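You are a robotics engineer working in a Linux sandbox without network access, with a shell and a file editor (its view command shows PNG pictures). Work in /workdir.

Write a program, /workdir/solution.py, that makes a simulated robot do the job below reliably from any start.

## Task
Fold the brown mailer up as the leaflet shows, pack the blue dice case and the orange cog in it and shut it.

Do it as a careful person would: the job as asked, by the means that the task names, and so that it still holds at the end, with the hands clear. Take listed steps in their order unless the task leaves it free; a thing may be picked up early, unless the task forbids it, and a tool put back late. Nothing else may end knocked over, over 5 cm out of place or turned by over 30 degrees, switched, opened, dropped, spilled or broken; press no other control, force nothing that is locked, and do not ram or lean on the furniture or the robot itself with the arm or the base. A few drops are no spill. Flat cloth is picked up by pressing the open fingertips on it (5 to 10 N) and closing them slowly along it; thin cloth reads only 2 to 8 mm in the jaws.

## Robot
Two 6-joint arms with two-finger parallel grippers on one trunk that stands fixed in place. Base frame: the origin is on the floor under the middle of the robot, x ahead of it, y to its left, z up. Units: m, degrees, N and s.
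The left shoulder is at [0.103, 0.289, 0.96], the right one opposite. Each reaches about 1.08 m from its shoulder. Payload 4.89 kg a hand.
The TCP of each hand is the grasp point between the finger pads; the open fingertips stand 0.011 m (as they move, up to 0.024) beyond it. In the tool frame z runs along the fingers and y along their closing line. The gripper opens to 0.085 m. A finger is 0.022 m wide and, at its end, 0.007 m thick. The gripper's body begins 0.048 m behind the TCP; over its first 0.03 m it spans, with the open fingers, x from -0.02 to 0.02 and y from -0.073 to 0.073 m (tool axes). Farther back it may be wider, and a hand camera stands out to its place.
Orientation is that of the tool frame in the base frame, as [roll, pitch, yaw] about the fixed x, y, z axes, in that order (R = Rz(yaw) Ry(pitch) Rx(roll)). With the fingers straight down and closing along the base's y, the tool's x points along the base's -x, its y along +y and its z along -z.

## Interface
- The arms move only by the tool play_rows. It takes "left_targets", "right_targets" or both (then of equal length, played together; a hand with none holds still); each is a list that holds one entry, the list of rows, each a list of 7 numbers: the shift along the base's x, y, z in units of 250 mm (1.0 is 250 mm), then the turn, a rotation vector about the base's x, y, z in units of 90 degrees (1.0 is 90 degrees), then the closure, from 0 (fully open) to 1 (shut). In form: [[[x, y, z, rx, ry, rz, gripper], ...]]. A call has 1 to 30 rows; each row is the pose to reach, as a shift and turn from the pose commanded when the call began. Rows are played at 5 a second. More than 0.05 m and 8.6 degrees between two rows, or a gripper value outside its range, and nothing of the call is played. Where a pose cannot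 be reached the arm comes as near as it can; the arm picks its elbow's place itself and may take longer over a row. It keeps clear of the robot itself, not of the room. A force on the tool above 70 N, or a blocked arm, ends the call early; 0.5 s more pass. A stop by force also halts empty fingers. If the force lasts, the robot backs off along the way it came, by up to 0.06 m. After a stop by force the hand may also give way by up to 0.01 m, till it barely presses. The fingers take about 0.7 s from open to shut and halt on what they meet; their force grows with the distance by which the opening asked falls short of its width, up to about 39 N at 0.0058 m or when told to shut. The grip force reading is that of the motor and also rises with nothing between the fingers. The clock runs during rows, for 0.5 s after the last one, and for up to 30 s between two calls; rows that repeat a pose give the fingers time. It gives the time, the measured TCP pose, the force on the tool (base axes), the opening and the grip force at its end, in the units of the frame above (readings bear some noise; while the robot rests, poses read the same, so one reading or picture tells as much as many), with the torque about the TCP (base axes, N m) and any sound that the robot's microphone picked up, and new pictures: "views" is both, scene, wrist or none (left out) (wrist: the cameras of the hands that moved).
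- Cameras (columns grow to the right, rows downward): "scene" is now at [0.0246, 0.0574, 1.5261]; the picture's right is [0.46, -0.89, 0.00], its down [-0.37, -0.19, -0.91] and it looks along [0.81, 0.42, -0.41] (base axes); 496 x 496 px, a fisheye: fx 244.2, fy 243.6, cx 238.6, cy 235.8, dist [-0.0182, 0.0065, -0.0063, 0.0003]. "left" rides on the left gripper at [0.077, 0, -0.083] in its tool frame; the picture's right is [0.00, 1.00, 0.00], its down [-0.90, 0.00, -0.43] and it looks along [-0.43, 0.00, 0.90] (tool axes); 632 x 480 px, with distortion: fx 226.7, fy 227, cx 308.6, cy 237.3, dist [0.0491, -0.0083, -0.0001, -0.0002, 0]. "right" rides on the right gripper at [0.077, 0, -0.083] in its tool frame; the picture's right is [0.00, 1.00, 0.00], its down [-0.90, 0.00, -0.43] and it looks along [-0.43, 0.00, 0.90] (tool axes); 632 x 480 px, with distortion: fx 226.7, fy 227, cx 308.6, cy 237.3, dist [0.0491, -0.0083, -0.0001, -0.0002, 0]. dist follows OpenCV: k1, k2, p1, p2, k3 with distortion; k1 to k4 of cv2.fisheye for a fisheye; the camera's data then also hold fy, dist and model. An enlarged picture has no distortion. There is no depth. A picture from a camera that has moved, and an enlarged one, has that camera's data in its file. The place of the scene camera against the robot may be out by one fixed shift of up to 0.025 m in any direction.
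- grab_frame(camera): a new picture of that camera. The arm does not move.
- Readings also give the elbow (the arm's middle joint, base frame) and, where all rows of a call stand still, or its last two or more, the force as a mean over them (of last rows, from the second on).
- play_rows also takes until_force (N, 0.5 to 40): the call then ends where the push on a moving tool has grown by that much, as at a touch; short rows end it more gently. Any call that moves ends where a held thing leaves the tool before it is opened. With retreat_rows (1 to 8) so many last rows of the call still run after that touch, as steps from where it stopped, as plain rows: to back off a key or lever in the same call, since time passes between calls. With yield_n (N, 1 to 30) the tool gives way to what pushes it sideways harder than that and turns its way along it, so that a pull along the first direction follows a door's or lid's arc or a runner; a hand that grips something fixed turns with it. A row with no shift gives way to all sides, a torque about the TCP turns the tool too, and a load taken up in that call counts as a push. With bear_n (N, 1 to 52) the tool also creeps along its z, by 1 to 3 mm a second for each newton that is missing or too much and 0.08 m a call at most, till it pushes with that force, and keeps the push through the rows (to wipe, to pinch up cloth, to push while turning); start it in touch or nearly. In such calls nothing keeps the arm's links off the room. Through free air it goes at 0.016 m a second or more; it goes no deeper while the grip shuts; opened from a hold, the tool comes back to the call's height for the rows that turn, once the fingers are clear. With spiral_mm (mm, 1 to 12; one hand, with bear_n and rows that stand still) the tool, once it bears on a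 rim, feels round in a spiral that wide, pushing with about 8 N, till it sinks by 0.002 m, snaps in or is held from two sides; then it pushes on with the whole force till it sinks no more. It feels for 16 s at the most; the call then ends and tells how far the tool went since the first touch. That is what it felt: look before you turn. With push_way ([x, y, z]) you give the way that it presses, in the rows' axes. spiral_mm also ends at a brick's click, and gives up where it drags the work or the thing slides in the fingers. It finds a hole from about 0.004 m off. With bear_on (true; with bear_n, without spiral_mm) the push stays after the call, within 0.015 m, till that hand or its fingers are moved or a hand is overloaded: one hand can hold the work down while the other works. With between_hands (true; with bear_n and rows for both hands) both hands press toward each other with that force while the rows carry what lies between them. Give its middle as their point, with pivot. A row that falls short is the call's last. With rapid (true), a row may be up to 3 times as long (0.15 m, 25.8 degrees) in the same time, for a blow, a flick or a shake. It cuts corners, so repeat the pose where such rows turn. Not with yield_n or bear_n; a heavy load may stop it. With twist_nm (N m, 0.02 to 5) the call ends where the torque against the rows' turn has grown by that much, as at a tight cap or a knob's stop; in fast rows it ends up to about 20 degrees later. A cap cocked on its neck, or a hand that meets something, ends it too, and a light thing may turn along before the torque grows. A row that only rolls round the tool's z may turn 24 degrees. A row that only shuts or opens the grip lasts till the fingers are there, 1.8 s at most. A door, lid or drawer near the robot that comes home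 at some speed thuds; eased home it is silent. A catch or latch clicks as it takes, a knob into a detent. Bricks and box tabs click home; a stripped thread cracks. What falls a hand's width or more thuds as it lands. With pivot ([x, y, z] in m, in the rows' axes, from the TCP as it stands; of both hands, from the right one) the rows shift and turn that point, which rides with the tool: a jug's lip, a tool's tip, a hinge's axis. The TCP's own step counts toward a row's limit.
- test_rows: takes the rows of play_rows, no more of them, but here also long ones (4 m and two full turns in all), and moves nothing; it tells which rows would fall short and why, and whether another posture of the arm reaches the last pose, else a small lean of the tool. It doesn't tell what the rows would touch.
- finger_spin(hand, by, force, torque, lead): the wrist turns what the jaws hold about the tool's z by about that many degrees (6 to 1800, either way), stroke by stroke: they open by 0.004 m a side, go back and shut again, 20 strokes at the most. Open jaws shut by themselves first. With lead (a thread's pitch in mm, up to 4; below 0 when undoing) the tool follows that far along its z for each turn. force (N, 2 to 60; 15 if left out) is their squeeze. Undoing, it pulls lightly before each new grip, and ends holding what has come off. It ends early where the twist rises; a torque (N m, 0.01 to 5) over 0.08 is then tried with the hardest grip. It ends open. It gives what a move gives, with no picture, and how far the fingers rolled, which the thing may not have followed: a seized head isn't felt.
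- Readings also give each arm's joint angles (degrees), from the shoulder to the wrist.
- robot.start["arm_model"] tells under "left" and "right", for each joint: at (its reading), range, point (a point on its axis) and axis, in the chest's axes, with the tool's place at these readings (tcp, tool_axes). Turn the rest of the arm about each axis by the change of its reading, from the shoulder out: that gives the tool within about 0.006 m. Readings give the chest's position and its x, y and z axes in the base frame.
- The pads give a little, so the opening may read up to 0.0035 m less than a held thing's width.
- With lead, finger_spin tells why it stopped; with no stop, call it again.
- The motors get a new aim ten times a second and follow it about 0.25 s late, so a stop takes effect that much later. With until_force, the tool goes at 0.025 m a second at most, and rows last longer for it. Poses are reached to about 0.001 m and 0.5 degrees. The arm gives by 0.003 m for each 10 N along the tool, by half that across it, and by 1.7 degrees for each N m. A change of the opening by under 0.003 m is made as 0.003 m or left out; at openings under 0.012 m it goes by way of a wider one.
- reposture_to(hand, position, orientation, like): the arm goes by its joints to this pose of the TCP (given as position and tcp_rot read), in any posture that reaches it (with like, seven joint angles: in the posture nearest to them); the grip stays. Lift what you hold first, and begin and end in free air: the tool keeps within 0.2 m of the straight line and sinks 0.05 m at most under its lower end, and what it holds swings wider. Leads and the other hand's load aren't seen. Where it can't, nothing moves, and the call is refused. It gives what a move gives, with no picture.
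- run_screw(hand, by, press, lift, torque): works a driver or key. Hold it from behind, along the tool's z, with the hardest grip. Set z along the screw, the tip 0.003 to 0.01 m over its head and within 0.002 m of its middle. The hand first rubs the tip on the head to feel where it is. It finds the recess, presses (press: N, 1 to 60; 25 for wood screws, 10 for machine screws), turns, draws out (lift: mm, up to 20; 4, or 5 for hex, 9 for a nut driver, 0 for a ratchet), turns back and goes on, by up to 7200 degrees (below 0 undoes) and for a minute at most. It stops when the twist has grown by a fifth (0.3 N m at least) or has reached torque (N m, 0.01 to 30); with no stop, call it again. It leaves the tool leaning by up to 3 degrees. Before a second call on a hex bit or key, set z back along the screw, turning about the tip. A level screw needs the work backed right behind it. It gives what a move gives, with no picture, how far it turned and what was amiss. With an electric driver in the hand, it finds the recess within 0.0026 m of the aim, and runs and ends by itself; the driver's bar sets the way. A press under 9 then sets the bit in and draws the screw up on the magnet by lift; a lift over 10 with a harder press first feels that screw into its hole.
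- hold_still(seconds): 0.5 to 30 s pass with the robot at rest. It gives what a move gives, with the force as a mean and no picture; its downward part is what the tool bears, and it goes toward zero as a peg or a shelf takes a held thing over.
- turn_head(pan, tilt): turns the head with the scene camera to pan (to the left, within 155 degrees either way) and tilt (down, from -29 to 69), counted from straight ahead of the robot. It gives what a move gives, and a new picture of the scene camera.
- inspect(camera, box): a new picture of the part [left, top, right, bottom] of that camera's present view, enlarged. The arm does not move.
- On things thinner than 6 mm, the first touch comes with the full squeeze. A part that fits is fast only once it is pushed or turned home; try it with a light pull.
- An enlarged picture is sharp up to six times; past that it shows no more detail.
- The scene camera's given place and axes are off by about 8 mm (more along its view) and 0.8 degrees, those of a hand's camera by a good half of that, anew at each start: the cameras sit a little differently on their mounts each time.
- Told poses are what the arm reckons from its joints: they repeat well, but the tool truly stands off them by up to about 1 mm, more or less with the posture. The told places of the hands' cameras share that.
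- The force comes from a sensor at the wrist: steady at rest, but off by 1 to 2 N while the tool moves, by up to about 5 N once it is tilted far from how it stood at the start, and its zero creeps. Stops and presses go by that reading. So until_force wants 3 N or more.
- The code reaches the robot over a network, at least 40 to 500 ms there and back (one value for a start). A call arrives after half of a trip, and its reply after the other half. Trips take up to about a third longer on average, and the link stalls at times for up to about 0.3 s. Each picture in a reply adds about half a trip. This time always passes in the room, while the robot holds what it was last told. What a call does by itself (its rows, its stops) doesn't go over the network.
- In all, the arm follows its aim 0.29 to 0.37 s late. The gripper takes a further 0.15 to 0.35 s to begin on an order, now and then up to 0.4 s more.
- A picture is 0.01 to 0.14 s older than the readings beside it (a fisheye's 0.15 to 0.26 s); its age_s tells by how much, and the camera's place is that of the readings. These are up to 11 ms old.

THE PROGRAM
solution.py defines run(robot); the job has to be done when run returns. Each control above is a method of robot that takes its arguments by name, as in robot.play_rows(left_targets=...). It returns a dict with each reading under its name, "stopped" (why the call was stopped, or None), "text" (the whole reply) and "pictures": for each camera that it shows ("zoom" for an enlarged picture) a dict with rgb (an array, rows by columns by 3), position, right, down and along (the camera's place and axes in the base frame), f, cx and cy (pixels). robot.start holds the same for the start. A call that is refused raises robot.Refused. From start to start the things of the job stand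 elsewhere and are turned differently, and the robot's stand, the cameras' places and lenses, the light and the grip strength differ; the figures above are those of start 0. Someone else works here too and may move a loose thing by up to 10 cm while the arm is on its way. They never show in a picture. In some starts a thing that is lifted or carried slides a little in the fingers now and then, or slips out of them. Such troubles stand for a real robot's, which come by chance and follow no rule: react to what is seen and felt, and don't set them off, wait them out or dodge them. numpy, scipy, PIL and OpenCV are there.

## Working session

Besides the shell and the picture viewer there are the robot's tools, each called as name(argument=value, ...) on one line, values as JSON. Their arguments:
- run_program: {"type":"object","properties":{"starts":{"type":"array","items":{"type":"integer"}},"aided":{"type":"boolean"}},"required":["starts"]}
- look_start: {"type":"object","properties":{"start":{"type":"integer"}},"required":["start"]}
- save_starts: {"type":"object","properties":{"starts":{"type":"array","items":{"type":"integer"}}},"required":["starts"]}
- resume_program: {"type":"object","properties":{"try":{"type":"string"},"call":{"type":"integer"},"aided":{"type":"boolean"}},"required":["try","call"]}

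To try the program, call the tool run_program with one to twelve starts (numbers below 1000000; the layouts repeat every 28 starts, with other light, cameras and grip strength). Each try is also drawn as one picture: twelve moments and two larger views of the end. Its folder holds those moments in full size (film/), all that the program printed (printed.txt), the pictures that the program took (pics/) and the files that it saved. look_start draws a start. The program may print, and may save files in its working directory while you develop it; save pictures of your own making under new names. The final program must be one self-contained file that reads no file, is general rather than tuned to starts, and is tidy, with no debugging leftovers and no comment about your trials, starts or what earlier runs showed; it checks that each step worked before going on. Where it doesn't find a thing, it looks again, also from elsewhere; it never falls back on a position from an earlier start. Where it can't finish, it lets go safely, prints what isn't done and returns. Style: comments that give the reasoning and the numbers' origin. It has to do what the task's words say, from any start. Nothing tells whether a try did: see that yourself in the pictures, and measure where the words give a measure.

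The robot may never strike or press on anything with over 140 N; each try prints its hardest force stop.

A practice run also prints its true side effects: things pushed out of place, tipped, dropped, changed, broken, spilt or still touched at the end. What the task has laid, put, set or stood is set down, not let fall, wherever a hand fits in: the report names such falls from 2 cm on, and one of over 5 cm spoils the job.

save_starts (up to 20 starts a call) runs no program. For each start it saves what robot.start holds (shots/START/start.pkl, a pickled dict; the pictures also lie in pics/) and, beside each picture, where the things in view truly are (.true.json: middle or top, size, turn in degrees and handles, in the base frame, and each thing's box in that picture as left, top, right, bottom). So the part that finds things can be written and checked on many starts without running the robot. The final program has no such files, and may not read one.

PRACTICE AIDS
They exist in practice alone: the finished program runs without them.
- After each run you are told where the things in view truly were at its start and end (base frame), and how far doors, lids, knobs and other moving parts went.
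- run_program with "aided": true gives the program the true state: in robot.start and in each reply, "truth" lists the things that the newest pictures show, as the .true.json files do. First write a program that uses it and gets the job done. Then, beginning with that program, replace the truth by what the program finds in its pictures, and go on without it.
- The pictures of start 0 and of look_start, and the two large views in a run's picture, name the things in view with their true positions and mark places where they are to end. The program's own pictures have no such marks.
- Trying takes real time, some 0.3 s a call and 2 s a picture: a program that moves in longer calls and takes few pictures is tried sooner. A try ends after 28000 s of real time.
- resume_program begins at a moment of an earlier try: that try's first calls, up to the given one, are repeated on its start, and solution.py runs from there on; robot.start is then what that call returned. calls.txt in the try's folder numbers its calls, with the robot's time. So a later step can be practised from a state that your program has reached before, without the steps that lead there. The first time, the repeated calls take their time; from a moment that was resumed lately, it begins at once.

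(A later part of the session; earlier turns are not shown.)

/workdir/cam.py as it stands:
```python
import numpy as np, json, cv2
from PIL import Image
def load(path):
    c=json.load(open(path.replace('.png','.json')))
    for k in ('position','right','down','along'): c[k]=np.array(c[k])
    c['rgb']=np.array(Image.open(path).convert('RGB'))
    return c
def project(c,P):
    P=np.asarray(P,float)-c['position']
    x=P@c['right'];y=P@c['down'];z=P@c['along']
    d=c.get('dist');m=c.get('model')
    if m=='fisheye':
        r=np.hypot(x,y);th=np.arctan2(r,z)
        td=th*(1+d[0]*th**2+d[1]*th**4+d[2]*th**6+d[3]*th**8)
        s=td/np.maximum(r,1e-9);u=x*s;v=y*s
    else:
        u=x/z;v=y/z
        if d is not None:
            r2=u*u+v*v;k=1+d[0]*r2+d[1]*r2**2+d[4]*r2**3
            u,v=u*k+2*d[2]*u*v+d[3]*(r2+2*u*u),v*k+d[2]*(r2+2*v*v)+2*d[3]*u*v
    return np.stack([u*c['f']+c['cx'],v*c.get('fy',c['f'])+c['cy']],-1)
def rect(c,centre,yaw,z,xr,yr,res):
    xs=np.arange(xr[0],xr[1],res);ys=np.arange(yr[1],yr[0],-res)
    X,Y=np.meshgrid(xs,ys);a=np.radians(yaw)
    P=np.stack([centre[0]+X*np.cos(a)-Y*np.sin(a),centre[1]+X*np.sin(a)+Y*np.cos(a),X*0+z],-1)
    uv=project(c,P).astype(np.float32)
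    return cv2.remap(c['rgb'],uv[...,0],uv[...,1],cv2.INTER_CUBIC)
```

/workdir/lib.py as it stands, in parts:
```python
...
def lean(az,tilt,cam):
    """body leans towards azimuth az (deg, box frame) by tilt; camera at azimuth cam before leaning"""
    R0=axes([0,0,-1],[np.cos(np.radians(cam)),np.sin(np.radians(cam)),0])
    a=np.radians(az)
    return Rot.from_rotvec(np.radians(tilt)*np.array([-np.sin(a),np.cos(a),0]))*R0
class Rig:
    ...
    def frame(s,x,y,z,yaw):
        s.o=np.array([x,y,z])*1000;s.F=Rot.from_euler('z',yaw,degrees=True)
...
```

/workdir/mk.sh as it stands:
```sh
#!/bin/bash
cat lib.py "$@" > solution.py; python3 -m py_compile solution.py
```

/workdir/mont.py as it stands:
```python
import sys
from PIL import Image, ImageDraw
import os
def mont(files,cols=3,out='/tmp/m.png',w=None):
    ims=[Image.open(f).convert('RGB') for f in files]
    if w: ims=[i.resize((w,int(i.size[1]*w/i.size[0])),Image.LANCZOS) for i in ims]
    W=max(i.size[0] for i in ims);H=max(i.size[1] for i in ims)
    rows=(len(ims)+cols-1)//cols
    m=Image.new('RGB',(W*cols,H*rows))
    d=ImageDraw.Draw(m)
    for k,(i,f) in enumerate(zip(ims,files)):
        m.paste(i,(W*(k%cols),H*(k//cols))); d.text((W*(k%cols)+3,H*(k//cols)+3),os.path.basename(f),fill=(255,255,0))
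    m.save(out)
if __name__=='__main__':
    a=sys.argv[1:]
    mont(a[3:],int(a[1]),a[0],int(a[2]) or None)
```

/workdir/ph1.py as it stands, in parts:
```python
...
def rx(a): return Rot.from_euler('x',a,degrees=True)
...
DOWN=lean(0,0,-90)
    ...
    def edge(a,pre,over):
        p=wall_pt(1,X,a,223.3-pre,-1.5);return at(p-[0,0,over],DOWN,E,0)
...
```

run_program(starts=[1])

```text
start 1: the program ran to its end; ended at 5 s after 11 calls; force stops 0; side effects: none; picture: runs/030_start1/film.png
truly, at the start (base frame, m): brown mailer middle [0.577, 0.014, 0.741], turned 133.0 degrees; blue dice case middle [0.752, -0.289, 0.749], turned 148.0 degrees; brown mailer inside top [0.574, 0.012, 0.743], turned 133.0 degrees; orange cog middle [0.555, 0.327, 0.748], turned 54.0 degrees; brown mailer left lid wing middle [0.524, -0.178, 0.741], turned to 0.0 degrees (shut 90.0, open 0.0); brown mailer left back ear middle [0.592, -0.126, 0.741], turned to 0.0 degrees (shut 90.0, open 0.0); brown mailer lid middle [0.453, -0.101, 0.741], turned to -0.0 degrees (shut 90.0, open 0.0); brown mailer back wall middle [0.514, -0.044, 0.741], turned to -0.0 degrees (shut 90.0, open 0.0); brown mailer tuck flap middle [0.394, -0.155, 0.741], turned to -0.0 degrees (shut 90.0, open 0.0); brown mailer left outer wall middle [0.662, -0.077, 0.741], turned to -0.0 degrees (shut 90.0, open 0.0); brown mailer left wall top middle [0.685, -0.103, 0.741], turned to 0.0 degrees (shut 90.0, open 0.0); brown mailer left inner wall middle [0.709, -0.128, 0.741], turned to 0.0 degrees (shut 90.0, open 0.0); brown mailer right front ear middle [0.561, 0.155, 0.741], turned to -0.0 degrees (shut 90.0, open 0.0); brown mailer right lid wing middle [0.381, -0.024, 0.741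], turned to 0.0 degrees (shut 90.0, open 0.0); brown mailer right back ear middle [0.438, 0.041, 0.741], turned to 0.0 degrees (shut 90.0, open 0.0); brown mailer left front ear middle [0.716, -0.012, 0.741], turned to -0.0 degrees (shut 90.0, open 0.0)
truly, at the end (base frame, m): brown mailer middle [0.577, 0.014, 0.741], turned 133.0 degrees; blue dice case middle [0.752, -0.289, 0.749], turned 148.0 degrees; brown mailer inside top [0.574, 0.012, 0.743], turned 133.0 degrees; orange cog middle [0.555, 0.327, 0.748], turned 54.0 degrees; brown mailer tuck flap middle [0.394, -0.155, 0.741], turned to -0.0 degrees (shut 90.0, open 0.0); brown mailer right lid wing middle [0.381, -0.024, 0.741], turned to 0.0 degrees (shut 90.0, open 0.0); brown mailer lid middle [0.453, -0.101, 0.741], turned to -0.0 degrees (shut 90.0, open 0.0); brown mailer right back ear middle [0.438, 0.041, 0.741], turned to 0.0 degrees (shut 90.0, open 0.0); brown mailer back wall middle [0.514, -0.044, 0.741], turned to -0.0 degrees (shut 90.0, open 0.0); brown mailer left lid wing middle [0.524, -0.178, 0.741], turned to 0.0 degrees (shut 90.0, open 0.0); brown mailer right outer wall middle [0.492, 0.106, 0.741], turned to -0.0 degrees (shut 90.0, open 0.0); brown mailer left back ear middle [0.592, -0.126, 0.741], turned to 0.0 degrees (shut 90.0, open 0.0); brown mailer right wall top middle [0.468, 0.132, 0.741], turned to 0.0 degrees (shut 90.0, open 0.0); brown mailer right inner wall middle [0.445, 0.157, 0.741], turned to 0.0 degrees (shut 90.0, open 0.0); brown mailer left outer wall middle [0.662, -0.077, 0.741], turned to -0.0 degrees (shut 90.0, open 0.0); brown mailer right front ear middle [0.561, 0.155, 0.741], turned to -0.0 degrees (shut 90.0, open 0.0)
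truly, parts that move: brown mailer left lid wing turns from 90 (shut) to 0 (open) degrees: 0 at the start, 0 to 0 on the way, 0 at the end; brown mailer left back ear turns from 90 (shut) to 0 (open) degrees: 0 at the start, 0 to 0 on the way, 0 at the end; brown mailer lid turns from 90 (shut) to 0 (open) degrees: -0 at the start, -0 to -0 on the way, -0 at the end; brown mailer back wall turns from 90 (shut) to 0 (open) degrees: -0 at the start, -0 to -0 on the way, -0 at the end; brown mailer tuck flap turns from 90 (shut) to 0 (open) degrees: -0 at the start, -0 to -0 on the way, -0 at the end; brown mailer left outer wall turns from 90 (shut) to 0 (open) degrees: -0 at the start, -0 to -0 on the way, -0 at the end; brown mailer left wall top turns from 90 (shut) to 0 (open) degrees: 0 at the start, 0 to 0 on the way, 0 at the end; brown mailer left inner wall turns from 90 (shut) to 0 (open) degrees: 0 at the start, 0 to 0 on the way, 0 at the end
lean25 x300 right hand would fall short: row 2 (row 2: the arm would meet the robot's body; short by 0.019 m and 0.0 degrees; no clear posture reaches the last pose from here; it does with the tool turned by [-10.0, 11.0, -4.0] degrees about 
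lean25 x260 right hand would fall short: row 2 (row 2: the arm would meet the robot's body; short by 0.031 m and 0.0 degrees; no clear posture reaches the last pose from here; it does with the tool turned by [0.0, 30.0, 0.0] degrees about the
lean25 x220 right hand would fall short: row 2 (row 2: the arm would meet the robot's body; short by 0.031 m and 0.0 degrees; no clear posture reaches the last pose from here; it does with the tool turned by [0.0, 30.0, 0.0] degrees about the
down x200 right hand would fall short: row 2 (row 2: the arm would meet the robot's body; short by 0.029 m and 0.0 degrees; no clear posture reaches the last pose from here)
down x160 right hand would fall short: row 2 (row 2: the arm would meet the robot's body; short by 0.029 m and 0.0 degrees; no clear posture reaches the last pose from here)
down x120 right hand would fall short: row 2 (row 2: the arm would meet the robot's body; short by 0.029 m and 0.0 degrees; no clear posture reaches the last pose from here)
down z860 every row is in reach
down z820 every row is in reach
down z780 right hand would fall short: row 2 (row 2: the arm would meet the robot's body; short by 0.009 m and 0.0 degrees; no clear posture reaches the last pose from here)
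```

```bash
cd /workdir && ls runs/030_start1/pics/; python3 mont.py pics/m30.png 2 640 runs/030_start1/pics/*_scene.png runs/030_start1/pics/*right.png runs/030_start1/pics/*left.png | tail -1; grep -n "row 2" runs/030_start1/printed.txt | head -2
```

```text
000_left.json
000_left.png
000_right.json
000_right.png
000_scene.json
000_scene.png
010_scene.json
010_scene.png
011_left.json
011_left.png
011_right.json
011_right.png
011_scene.json
011_scene.png
1:lean25 x300 right hand would fall short: row 2 (row 2: the arm would meet the robot's body; short by 0.019 m and 0.0 degrees; no clear posture reaches the last pose from here; it does with the tool turned by [-10.0, 11.0, -4.0] degrees about 
2:lean25 x260 right hand would fall short: row 2 (row 2: the arm would meet the robot's body; short by 0.031 m and 0.0 degrees; no clear posture reaches the last pose from here; it does with the tool turned by [0.0, 30.0, 0.0] degrees about the
```

View /workdir/pics/m30.png

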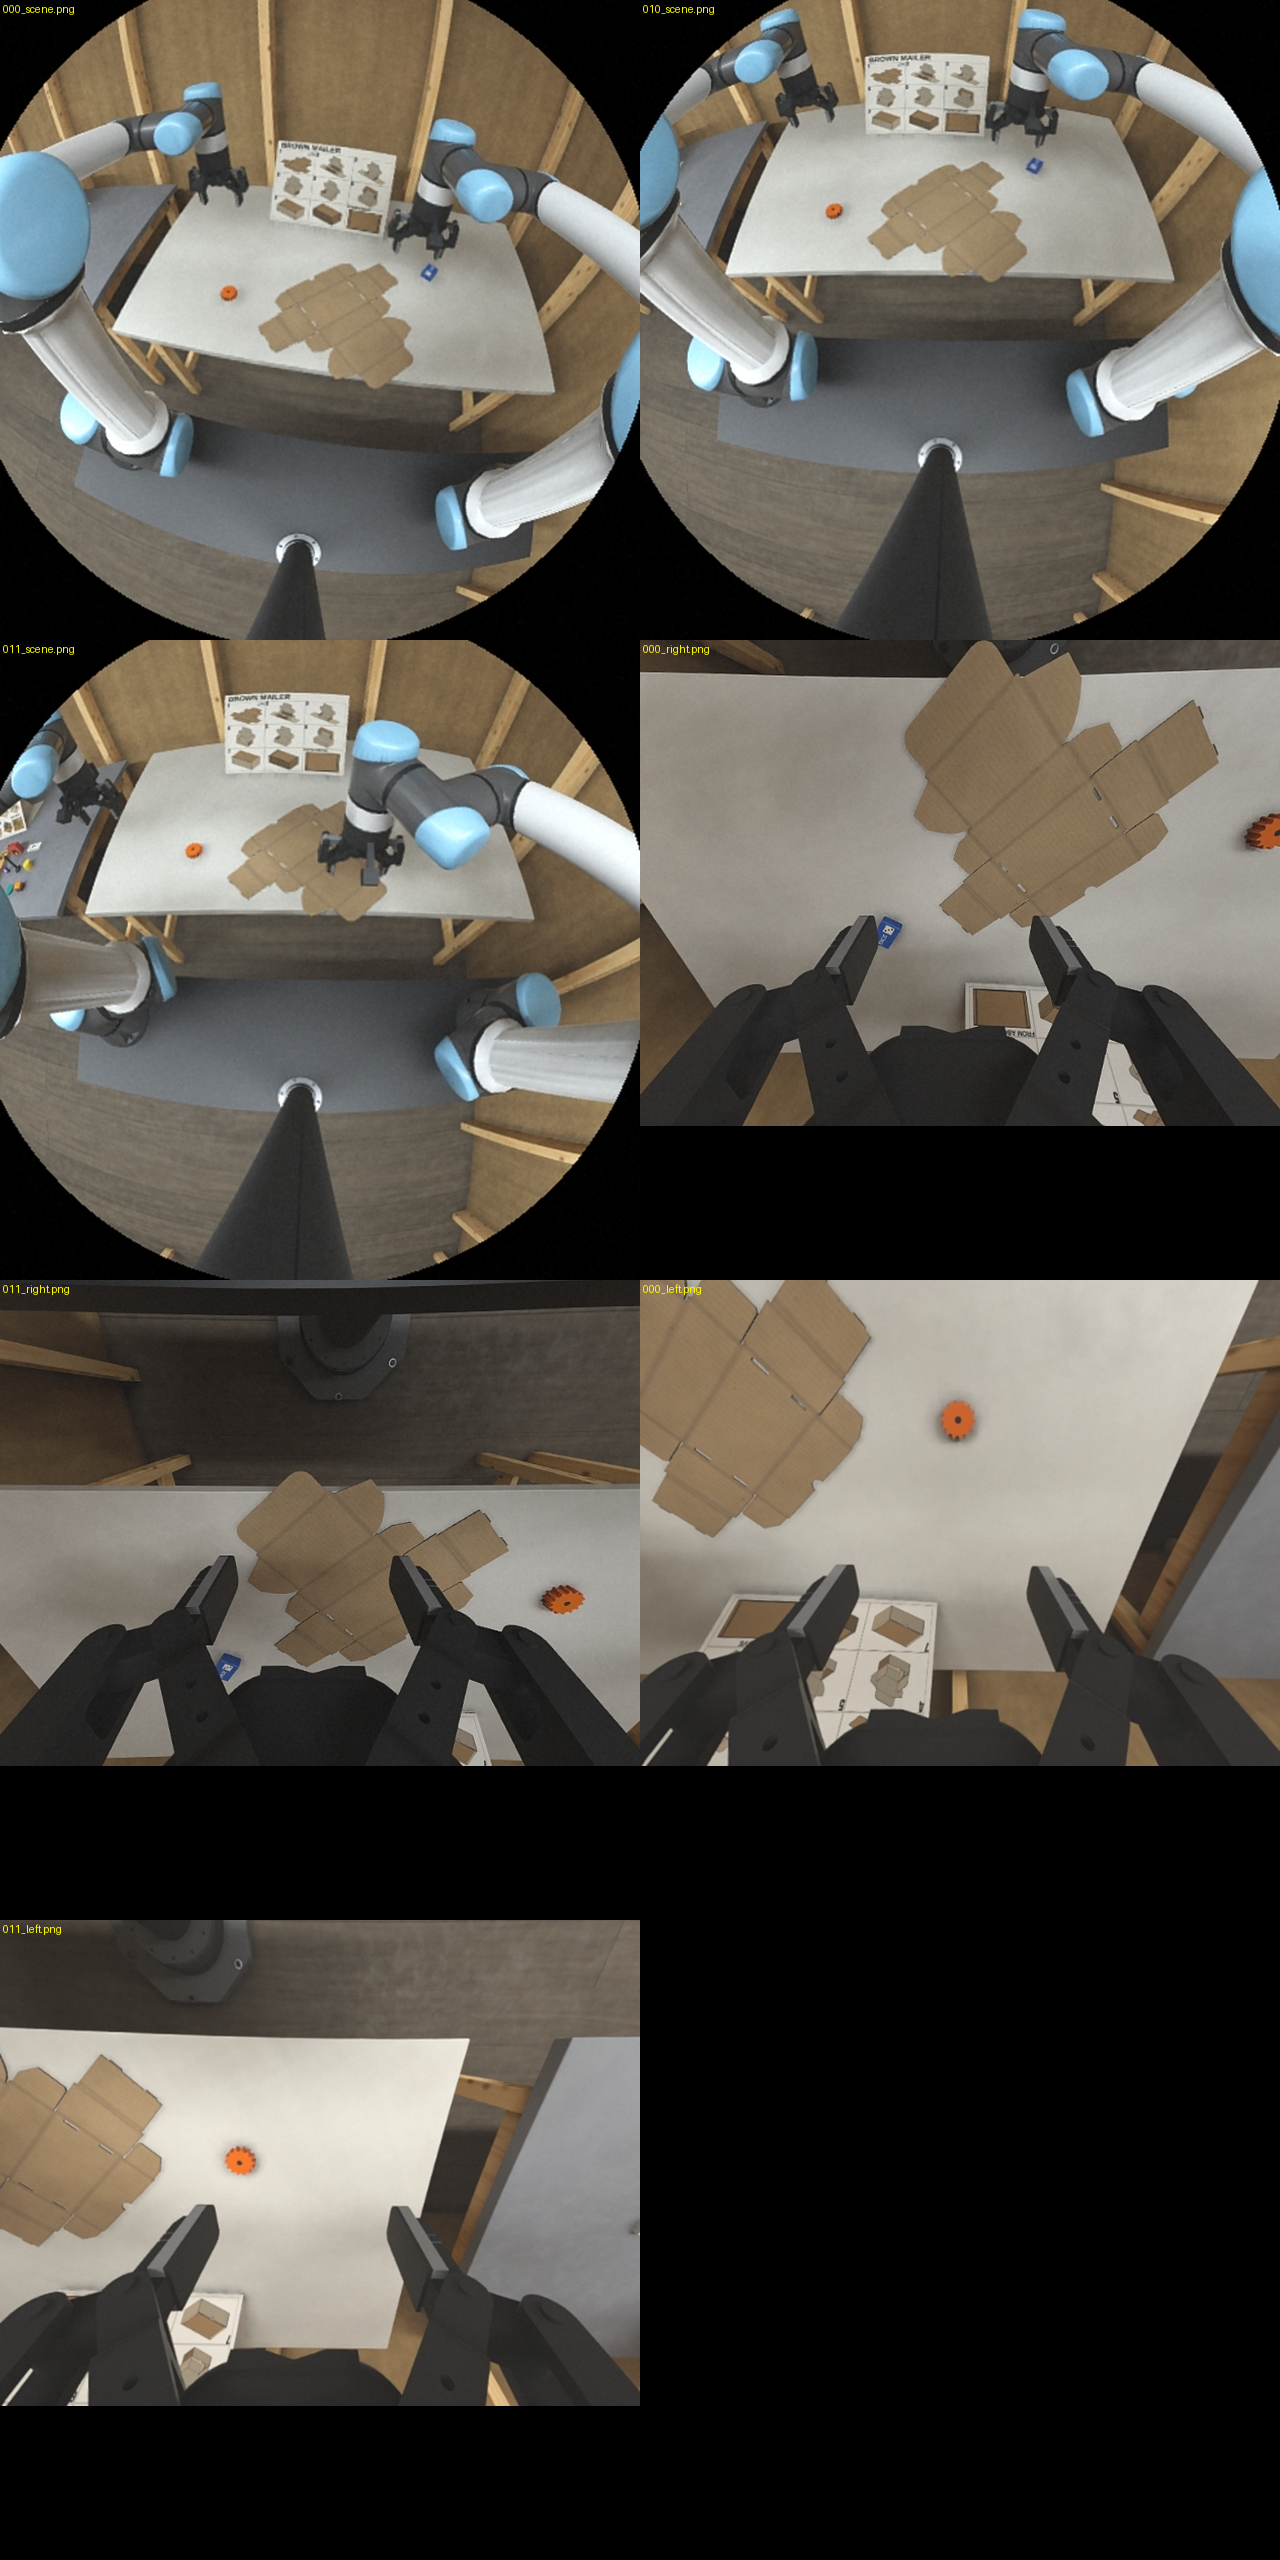

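```bash
cd /workdir && python3 - <<'E'
from cam import *
c=load('runs/030_start1/pics/010_scene.png')
for x in(.15,.18,.2,.22,.25): print(x,project(c,[[x,0,.78]]).round())
c=load('runs/030_start1/pics/000_right.png')
im=rect(c,(0,0),-90,.74,(.3,.35),(.3,.4),.001).mean((1,2));print('edge',.4-.001*np.argmin(np.diff(im)))
c=load('runs/030_start1/pics/011_left.png')
im=rect(c,(0,0),-90,.74,(-.45,-.4),(.3,.4),.001).mean((1,2));print('edge',.4-.001*np.argmin(np.diff(im)))
E
cat > e9.py <<'E'
def run(robot):
    r=Rig(robot);r.frame(0,0,0,-90)
    def test(h,tip,R):
        p=np.array(tip,float)-R.apply([0,0,24.5]);p0,R0=r.p[h],r.R[h]
        rows=[[float(v) for v in list((q-p0)/250)+list((R*R0.inv()).as_rotvec()/(np.pi/2))+[1]] for q in(p+[0,0,150],p)]
        return 'every row' in robot.test_rows(**{h+'_targets':[rows]})['text']
    for z in(712,745):
      for name,R in(('l25',rx(25)*DOWN),('l12',rx(12)*DOWN),('l0',DOWN),('s25',lean(-90,25,0)),('s12',lean(-90,12,0)),('s0',lean(0,0,0)),('f25',lean(-90,25,85)),('f12',lean(-90,12,85)),('f0',lean(0,0,85))):
        a,b=180,380
        for i in range(5):
            m=(a+b)/2
            if test('right',(m,-40,z),r.F*R): b=m
            else: a=m
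        print(z,name,b)
E
./mk.sh ph1.py e9.py
```

```text
0.15 [[238. 266.]]
0.18 [[238. 256.]]
0.2 [[238. 249.]]
0.22 [[238. 242.]]
0.25 [[238. 233.]]
edge 0.365
edge 0.35900000000000004
```

run_program(starts=[1])

```text
start 1: the program ran to its end; ended at 12 s after 90 calls; force stops 0; side effects: none; picture: runs/031_start1/film.png
truly, at the start (base frame, m): brown mailer middle [0.577, 0.014, 0.741], turned 133.0 degrees; blue dice case middle [0.752, -0.289, 0.749], turned 148.0 degrees; brown mailer inside top [0.574, 0.012, 0.743], turned 133.0 degrees; orange cog middle [0.555, 0.327, 0.748], turned 54.0 degrees; brown mailer left lid wing middle [0.524, -0.178, 0.741], turned to 0.0 degrees (shut 90.0, open 0.0); brown mailer left back ear middle [0.592, -0.126, 0.741], turned to 0.0 degrees (shut 90.0, open 0.0); brown mailer lid middle [0.453, -0.101, 0.741], turned to -0.0 degrees (shut 90.0, open 0.0); brown mailer back wall middle [0.514, -0.044, 0.741], turned to -0.0 degrees (shut 90.0, open 0.0); brown mailer tuck flap middle [0.394, -0.155, 0.741], turned to -0.0 degrees (shut 90.0, open 0.0); brown mailer left outer wall middle [0.662, -0.077, 0.741], turned to -0.0 degrees (shut 90.0, open 0.0); brown mailer left wall top middle [0.685, -0.103, 0.741], turned to 0.0 degrees (shut 90.0, open 0.0); brown mailer left inner wall middle [0.709, -0.128, 0.741], turned to 0.0 degrees (shut 90.0, open 0.0); brown mailer right front ear middle [0.561, 0.155, 0.741], turned to -0.0 degrees (shut 90.0, open 0.0); brown mailer right lid wing middle [0.381, -0.024, 0.741], turned to 0.0 degrees (shut 90.0, open 0.0); brown mailer right back ear middle [0.438, 0.041, 0.741], turned to 0.0 degrees (shut 90.0, open 0.0); brown mailer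 left front ear middle [0.716, -0.012, 0.741], turned to -0.0 degrees (shut 90.0, open 0.0)
truly, at the end (base frame, m): brown mailer middle [0.577, 0.014, 0.741], turned 133.0 degrees; blue dice case middle [0.752, -0.289, 0.749], turned 148.0 degrees; brown mailer inside top [0.574, 0.012, 0.743], turned 133.0 degrees; orange cog middle [0.555, 0.327, 0.748], turned 54.0 degrees; brown mailer left lid wing middle [0.524, -0.178, 0.741], turned to 0.0 degrees (shut 90.0, open 0.0); brown mailer left back ear middle [0.592, -0.126, 0.741], turned to 0.0 degrees (shut 90.0, open 0.0); brown mailer lid middle [0.453, -0.101, 0.741], turned to -0.0 degrees (shut 90.0, open 0.0); brown mailer back wall middle [0.514, -0.044, 0.741], turned to -0.0 degrees (shut 90.0, open 0.0); brown mailer tuck flap middle [0.394, -0.155, 0.741], turned to -0.0 degrees (shut 90.0, open 0.0); brown mailer left outer wall middle [0.662, -0.077, 0.741], turned to -0.0 degrees (shut 90.0, open 0.0); brown mailer left wall top middle [0.685, -0.103, 0.741], turned to 0.0 degrees (shut 90.0, open 0.0); brown mailer left inner wall middle [0.709, -0.128, 0.741], turned to 0.0 degrees (shut 90.0, open 0.0); brown mailer right front ear middle [0.561, 0.155, 0.741], turned to -0.0 degrees (shut 90.0, open 0.0); brown mailer right lid wing middle [0.381, -0.024, 0.741], turned to 0.0 degrees (shut 90.0, open 0.0); brown mailer right back ear middle [0.438, 0.041, 0.741], turned to 0.0 degrees (shut 90.0, open 0.0); brown mailer left front ear middle [0.716, -0.012, 0.741], turned to -0.0 degrees (shut 90.0, open 0.0)
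truly, parts that move: brown mailer left lid wing turns from 90 (shut) to 0 (open) degrees: 0 at the start, 0 to 0 on the way, 0 at the end; brown mailer left back ear turns from 90 (shut) to 0 (open) degrees: 0 at the start, 0 to 0 on the way, 0 at the end; brown mailer lid turns from 90 (shut) to 0 (open) degrees: -0 at the start, -0 to -0 on the way, -0 at the end; brown mailer back wall turns from 90 (shut) to 0 (open) degrees: -0 at the start, -0 to -0 on the way, -0 at the end; brown mailer tuck flap turns from 90 (shut) to 0 (open) degrees: -0 at the start, -0 to -0 on the way, -0 at the end; brown mailer left outer wall turns from 90 (shut) to 0 (open) degrees: -0 at the start, -0 to -0 on the way, -0 at the end; brown mailer left wall top turns from 90 (shut) to 0 (open) degrees: 0 at the start, 0 to 0 on the way, 0 at the end; brown mailer left inner wall turns from 90 (shut) to 0 (open) degrees: 0 at the start, 0 to 0 on the way, 0 at the end
712 l25 311.25
712 l12 205.0
712 l0 186.25
712 s25 273.75
712 s12 255.0
712 s0 242.5
712 f25 267.5
712 f12 205.0
712 f0 186.25
745 l25 205.0
745 l12 192.5
745 l0 186.25
745 s25 267.5
745 s12 255.0
745 s0 223.75
745 f25 211.25
745 f12 192.5
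745 f0 186.25
```

```bash
cd /workdir
tail -n 12 runs/029_start5/calls.txt | cut -c1-420; grep -h "   !" runs/*/printed.txt | sed -E 's/[0-9]+(\.[0-9]+)?/N/g' | sort | uniq -c | sort -rn | cut -c1-260 | head -20; sed -n 1,200p sur.py | grep -n "def \|class " 
```

```text
194 399.4 s inspect
195 405.2 s hold_still
196 405.5 s inspect
197 409.5 s play_rows
198 412.0 s play_rows
199 412.2 s inspect
200 415.8 s play_rows
201 416.0 s inspect
202 418.0 s play_rows
203 418.2 s inspect
204 429.1 s hold_still
205 429.3 s inspect
      9    ! ['stopped in row N (left hand): the held thing left the tool; the commanded pose is now the measured one']
      2    ! stopped in row N (right hand): the force on the tool changed by as much as was asked; the commanded pose now lies on the row's line, as far along as the tool got ["stopped in row N (right hand): the force on the tool changed by as much as was aske
      2    ! ['stopped in row N (right hand): the held thing left the tool; the commanded pose is now the measured one']
      2    ! ['stopped in row N (right hand): the force on the tool changed by as much as was asked; the commanded pose now l']
      2    ! ['heard: click, click']
      1    ! stopped in row N (left hand): the force on the tool changed by as much as was asked; the commanded pose now lies on the row's line, as far along as the tool got ["stopped in row N (left hand): the force on the tool changed by as much as was asked;
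      1    ! ['stopped in row N (left hand): the force on the tool changed by as much as was asked; the commanded pose now li']
      1    ! ['heard: click, click', 'stopped in row N (left hand): the held thing left the tool; the commanded pose is now the measured one']
10:def key(n): return n if n in LEN else n[1:]
11:def mesh(name,poly,piv):
14:def rect(x0,x1,y0,y1): return [(x0,y0),(x1,y0),(x1,y1),(x0,y1)]
15:def build(o,yaw,edge,mu):
17:    def body(n):
52:class Refused(Exception): pass
53:class Sur:
55:    def __init__(s,o=(0.522,-0.05),yaw=-90,edge=0.447,my=0.27,mu=None,folded=None,err=(0,0,0),quiet=False,vary=None):
67:    def aim(s,h,p,R,w,dt):
77:    def tick(s,n=10):
87:    def note(s):
96:    def wait(s,t):
100:    def pose(s,h):
102:    def F(s,h):
104:    def angles(s): return {n:float(np.degrees(s.d.qpos[a])) for n,a in zip(s.N,s.ja)}
105:    def reply(s,stopped=None):
114:    def play_rows(s,left_targets=None,right_targets=None,until_force=None,bear_n=None,push_way=None,bear_on=False,views=None,**kw):
152:    def hold_still(s,seconds): s.wait(seconds);return s.reply()
153:    def turn_head(s,**k): return s.reply()
154:    def inspect(s,**k):
159:    def film(s,out='/tmp/m.png',cols=4,idx=None,**kw):
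```

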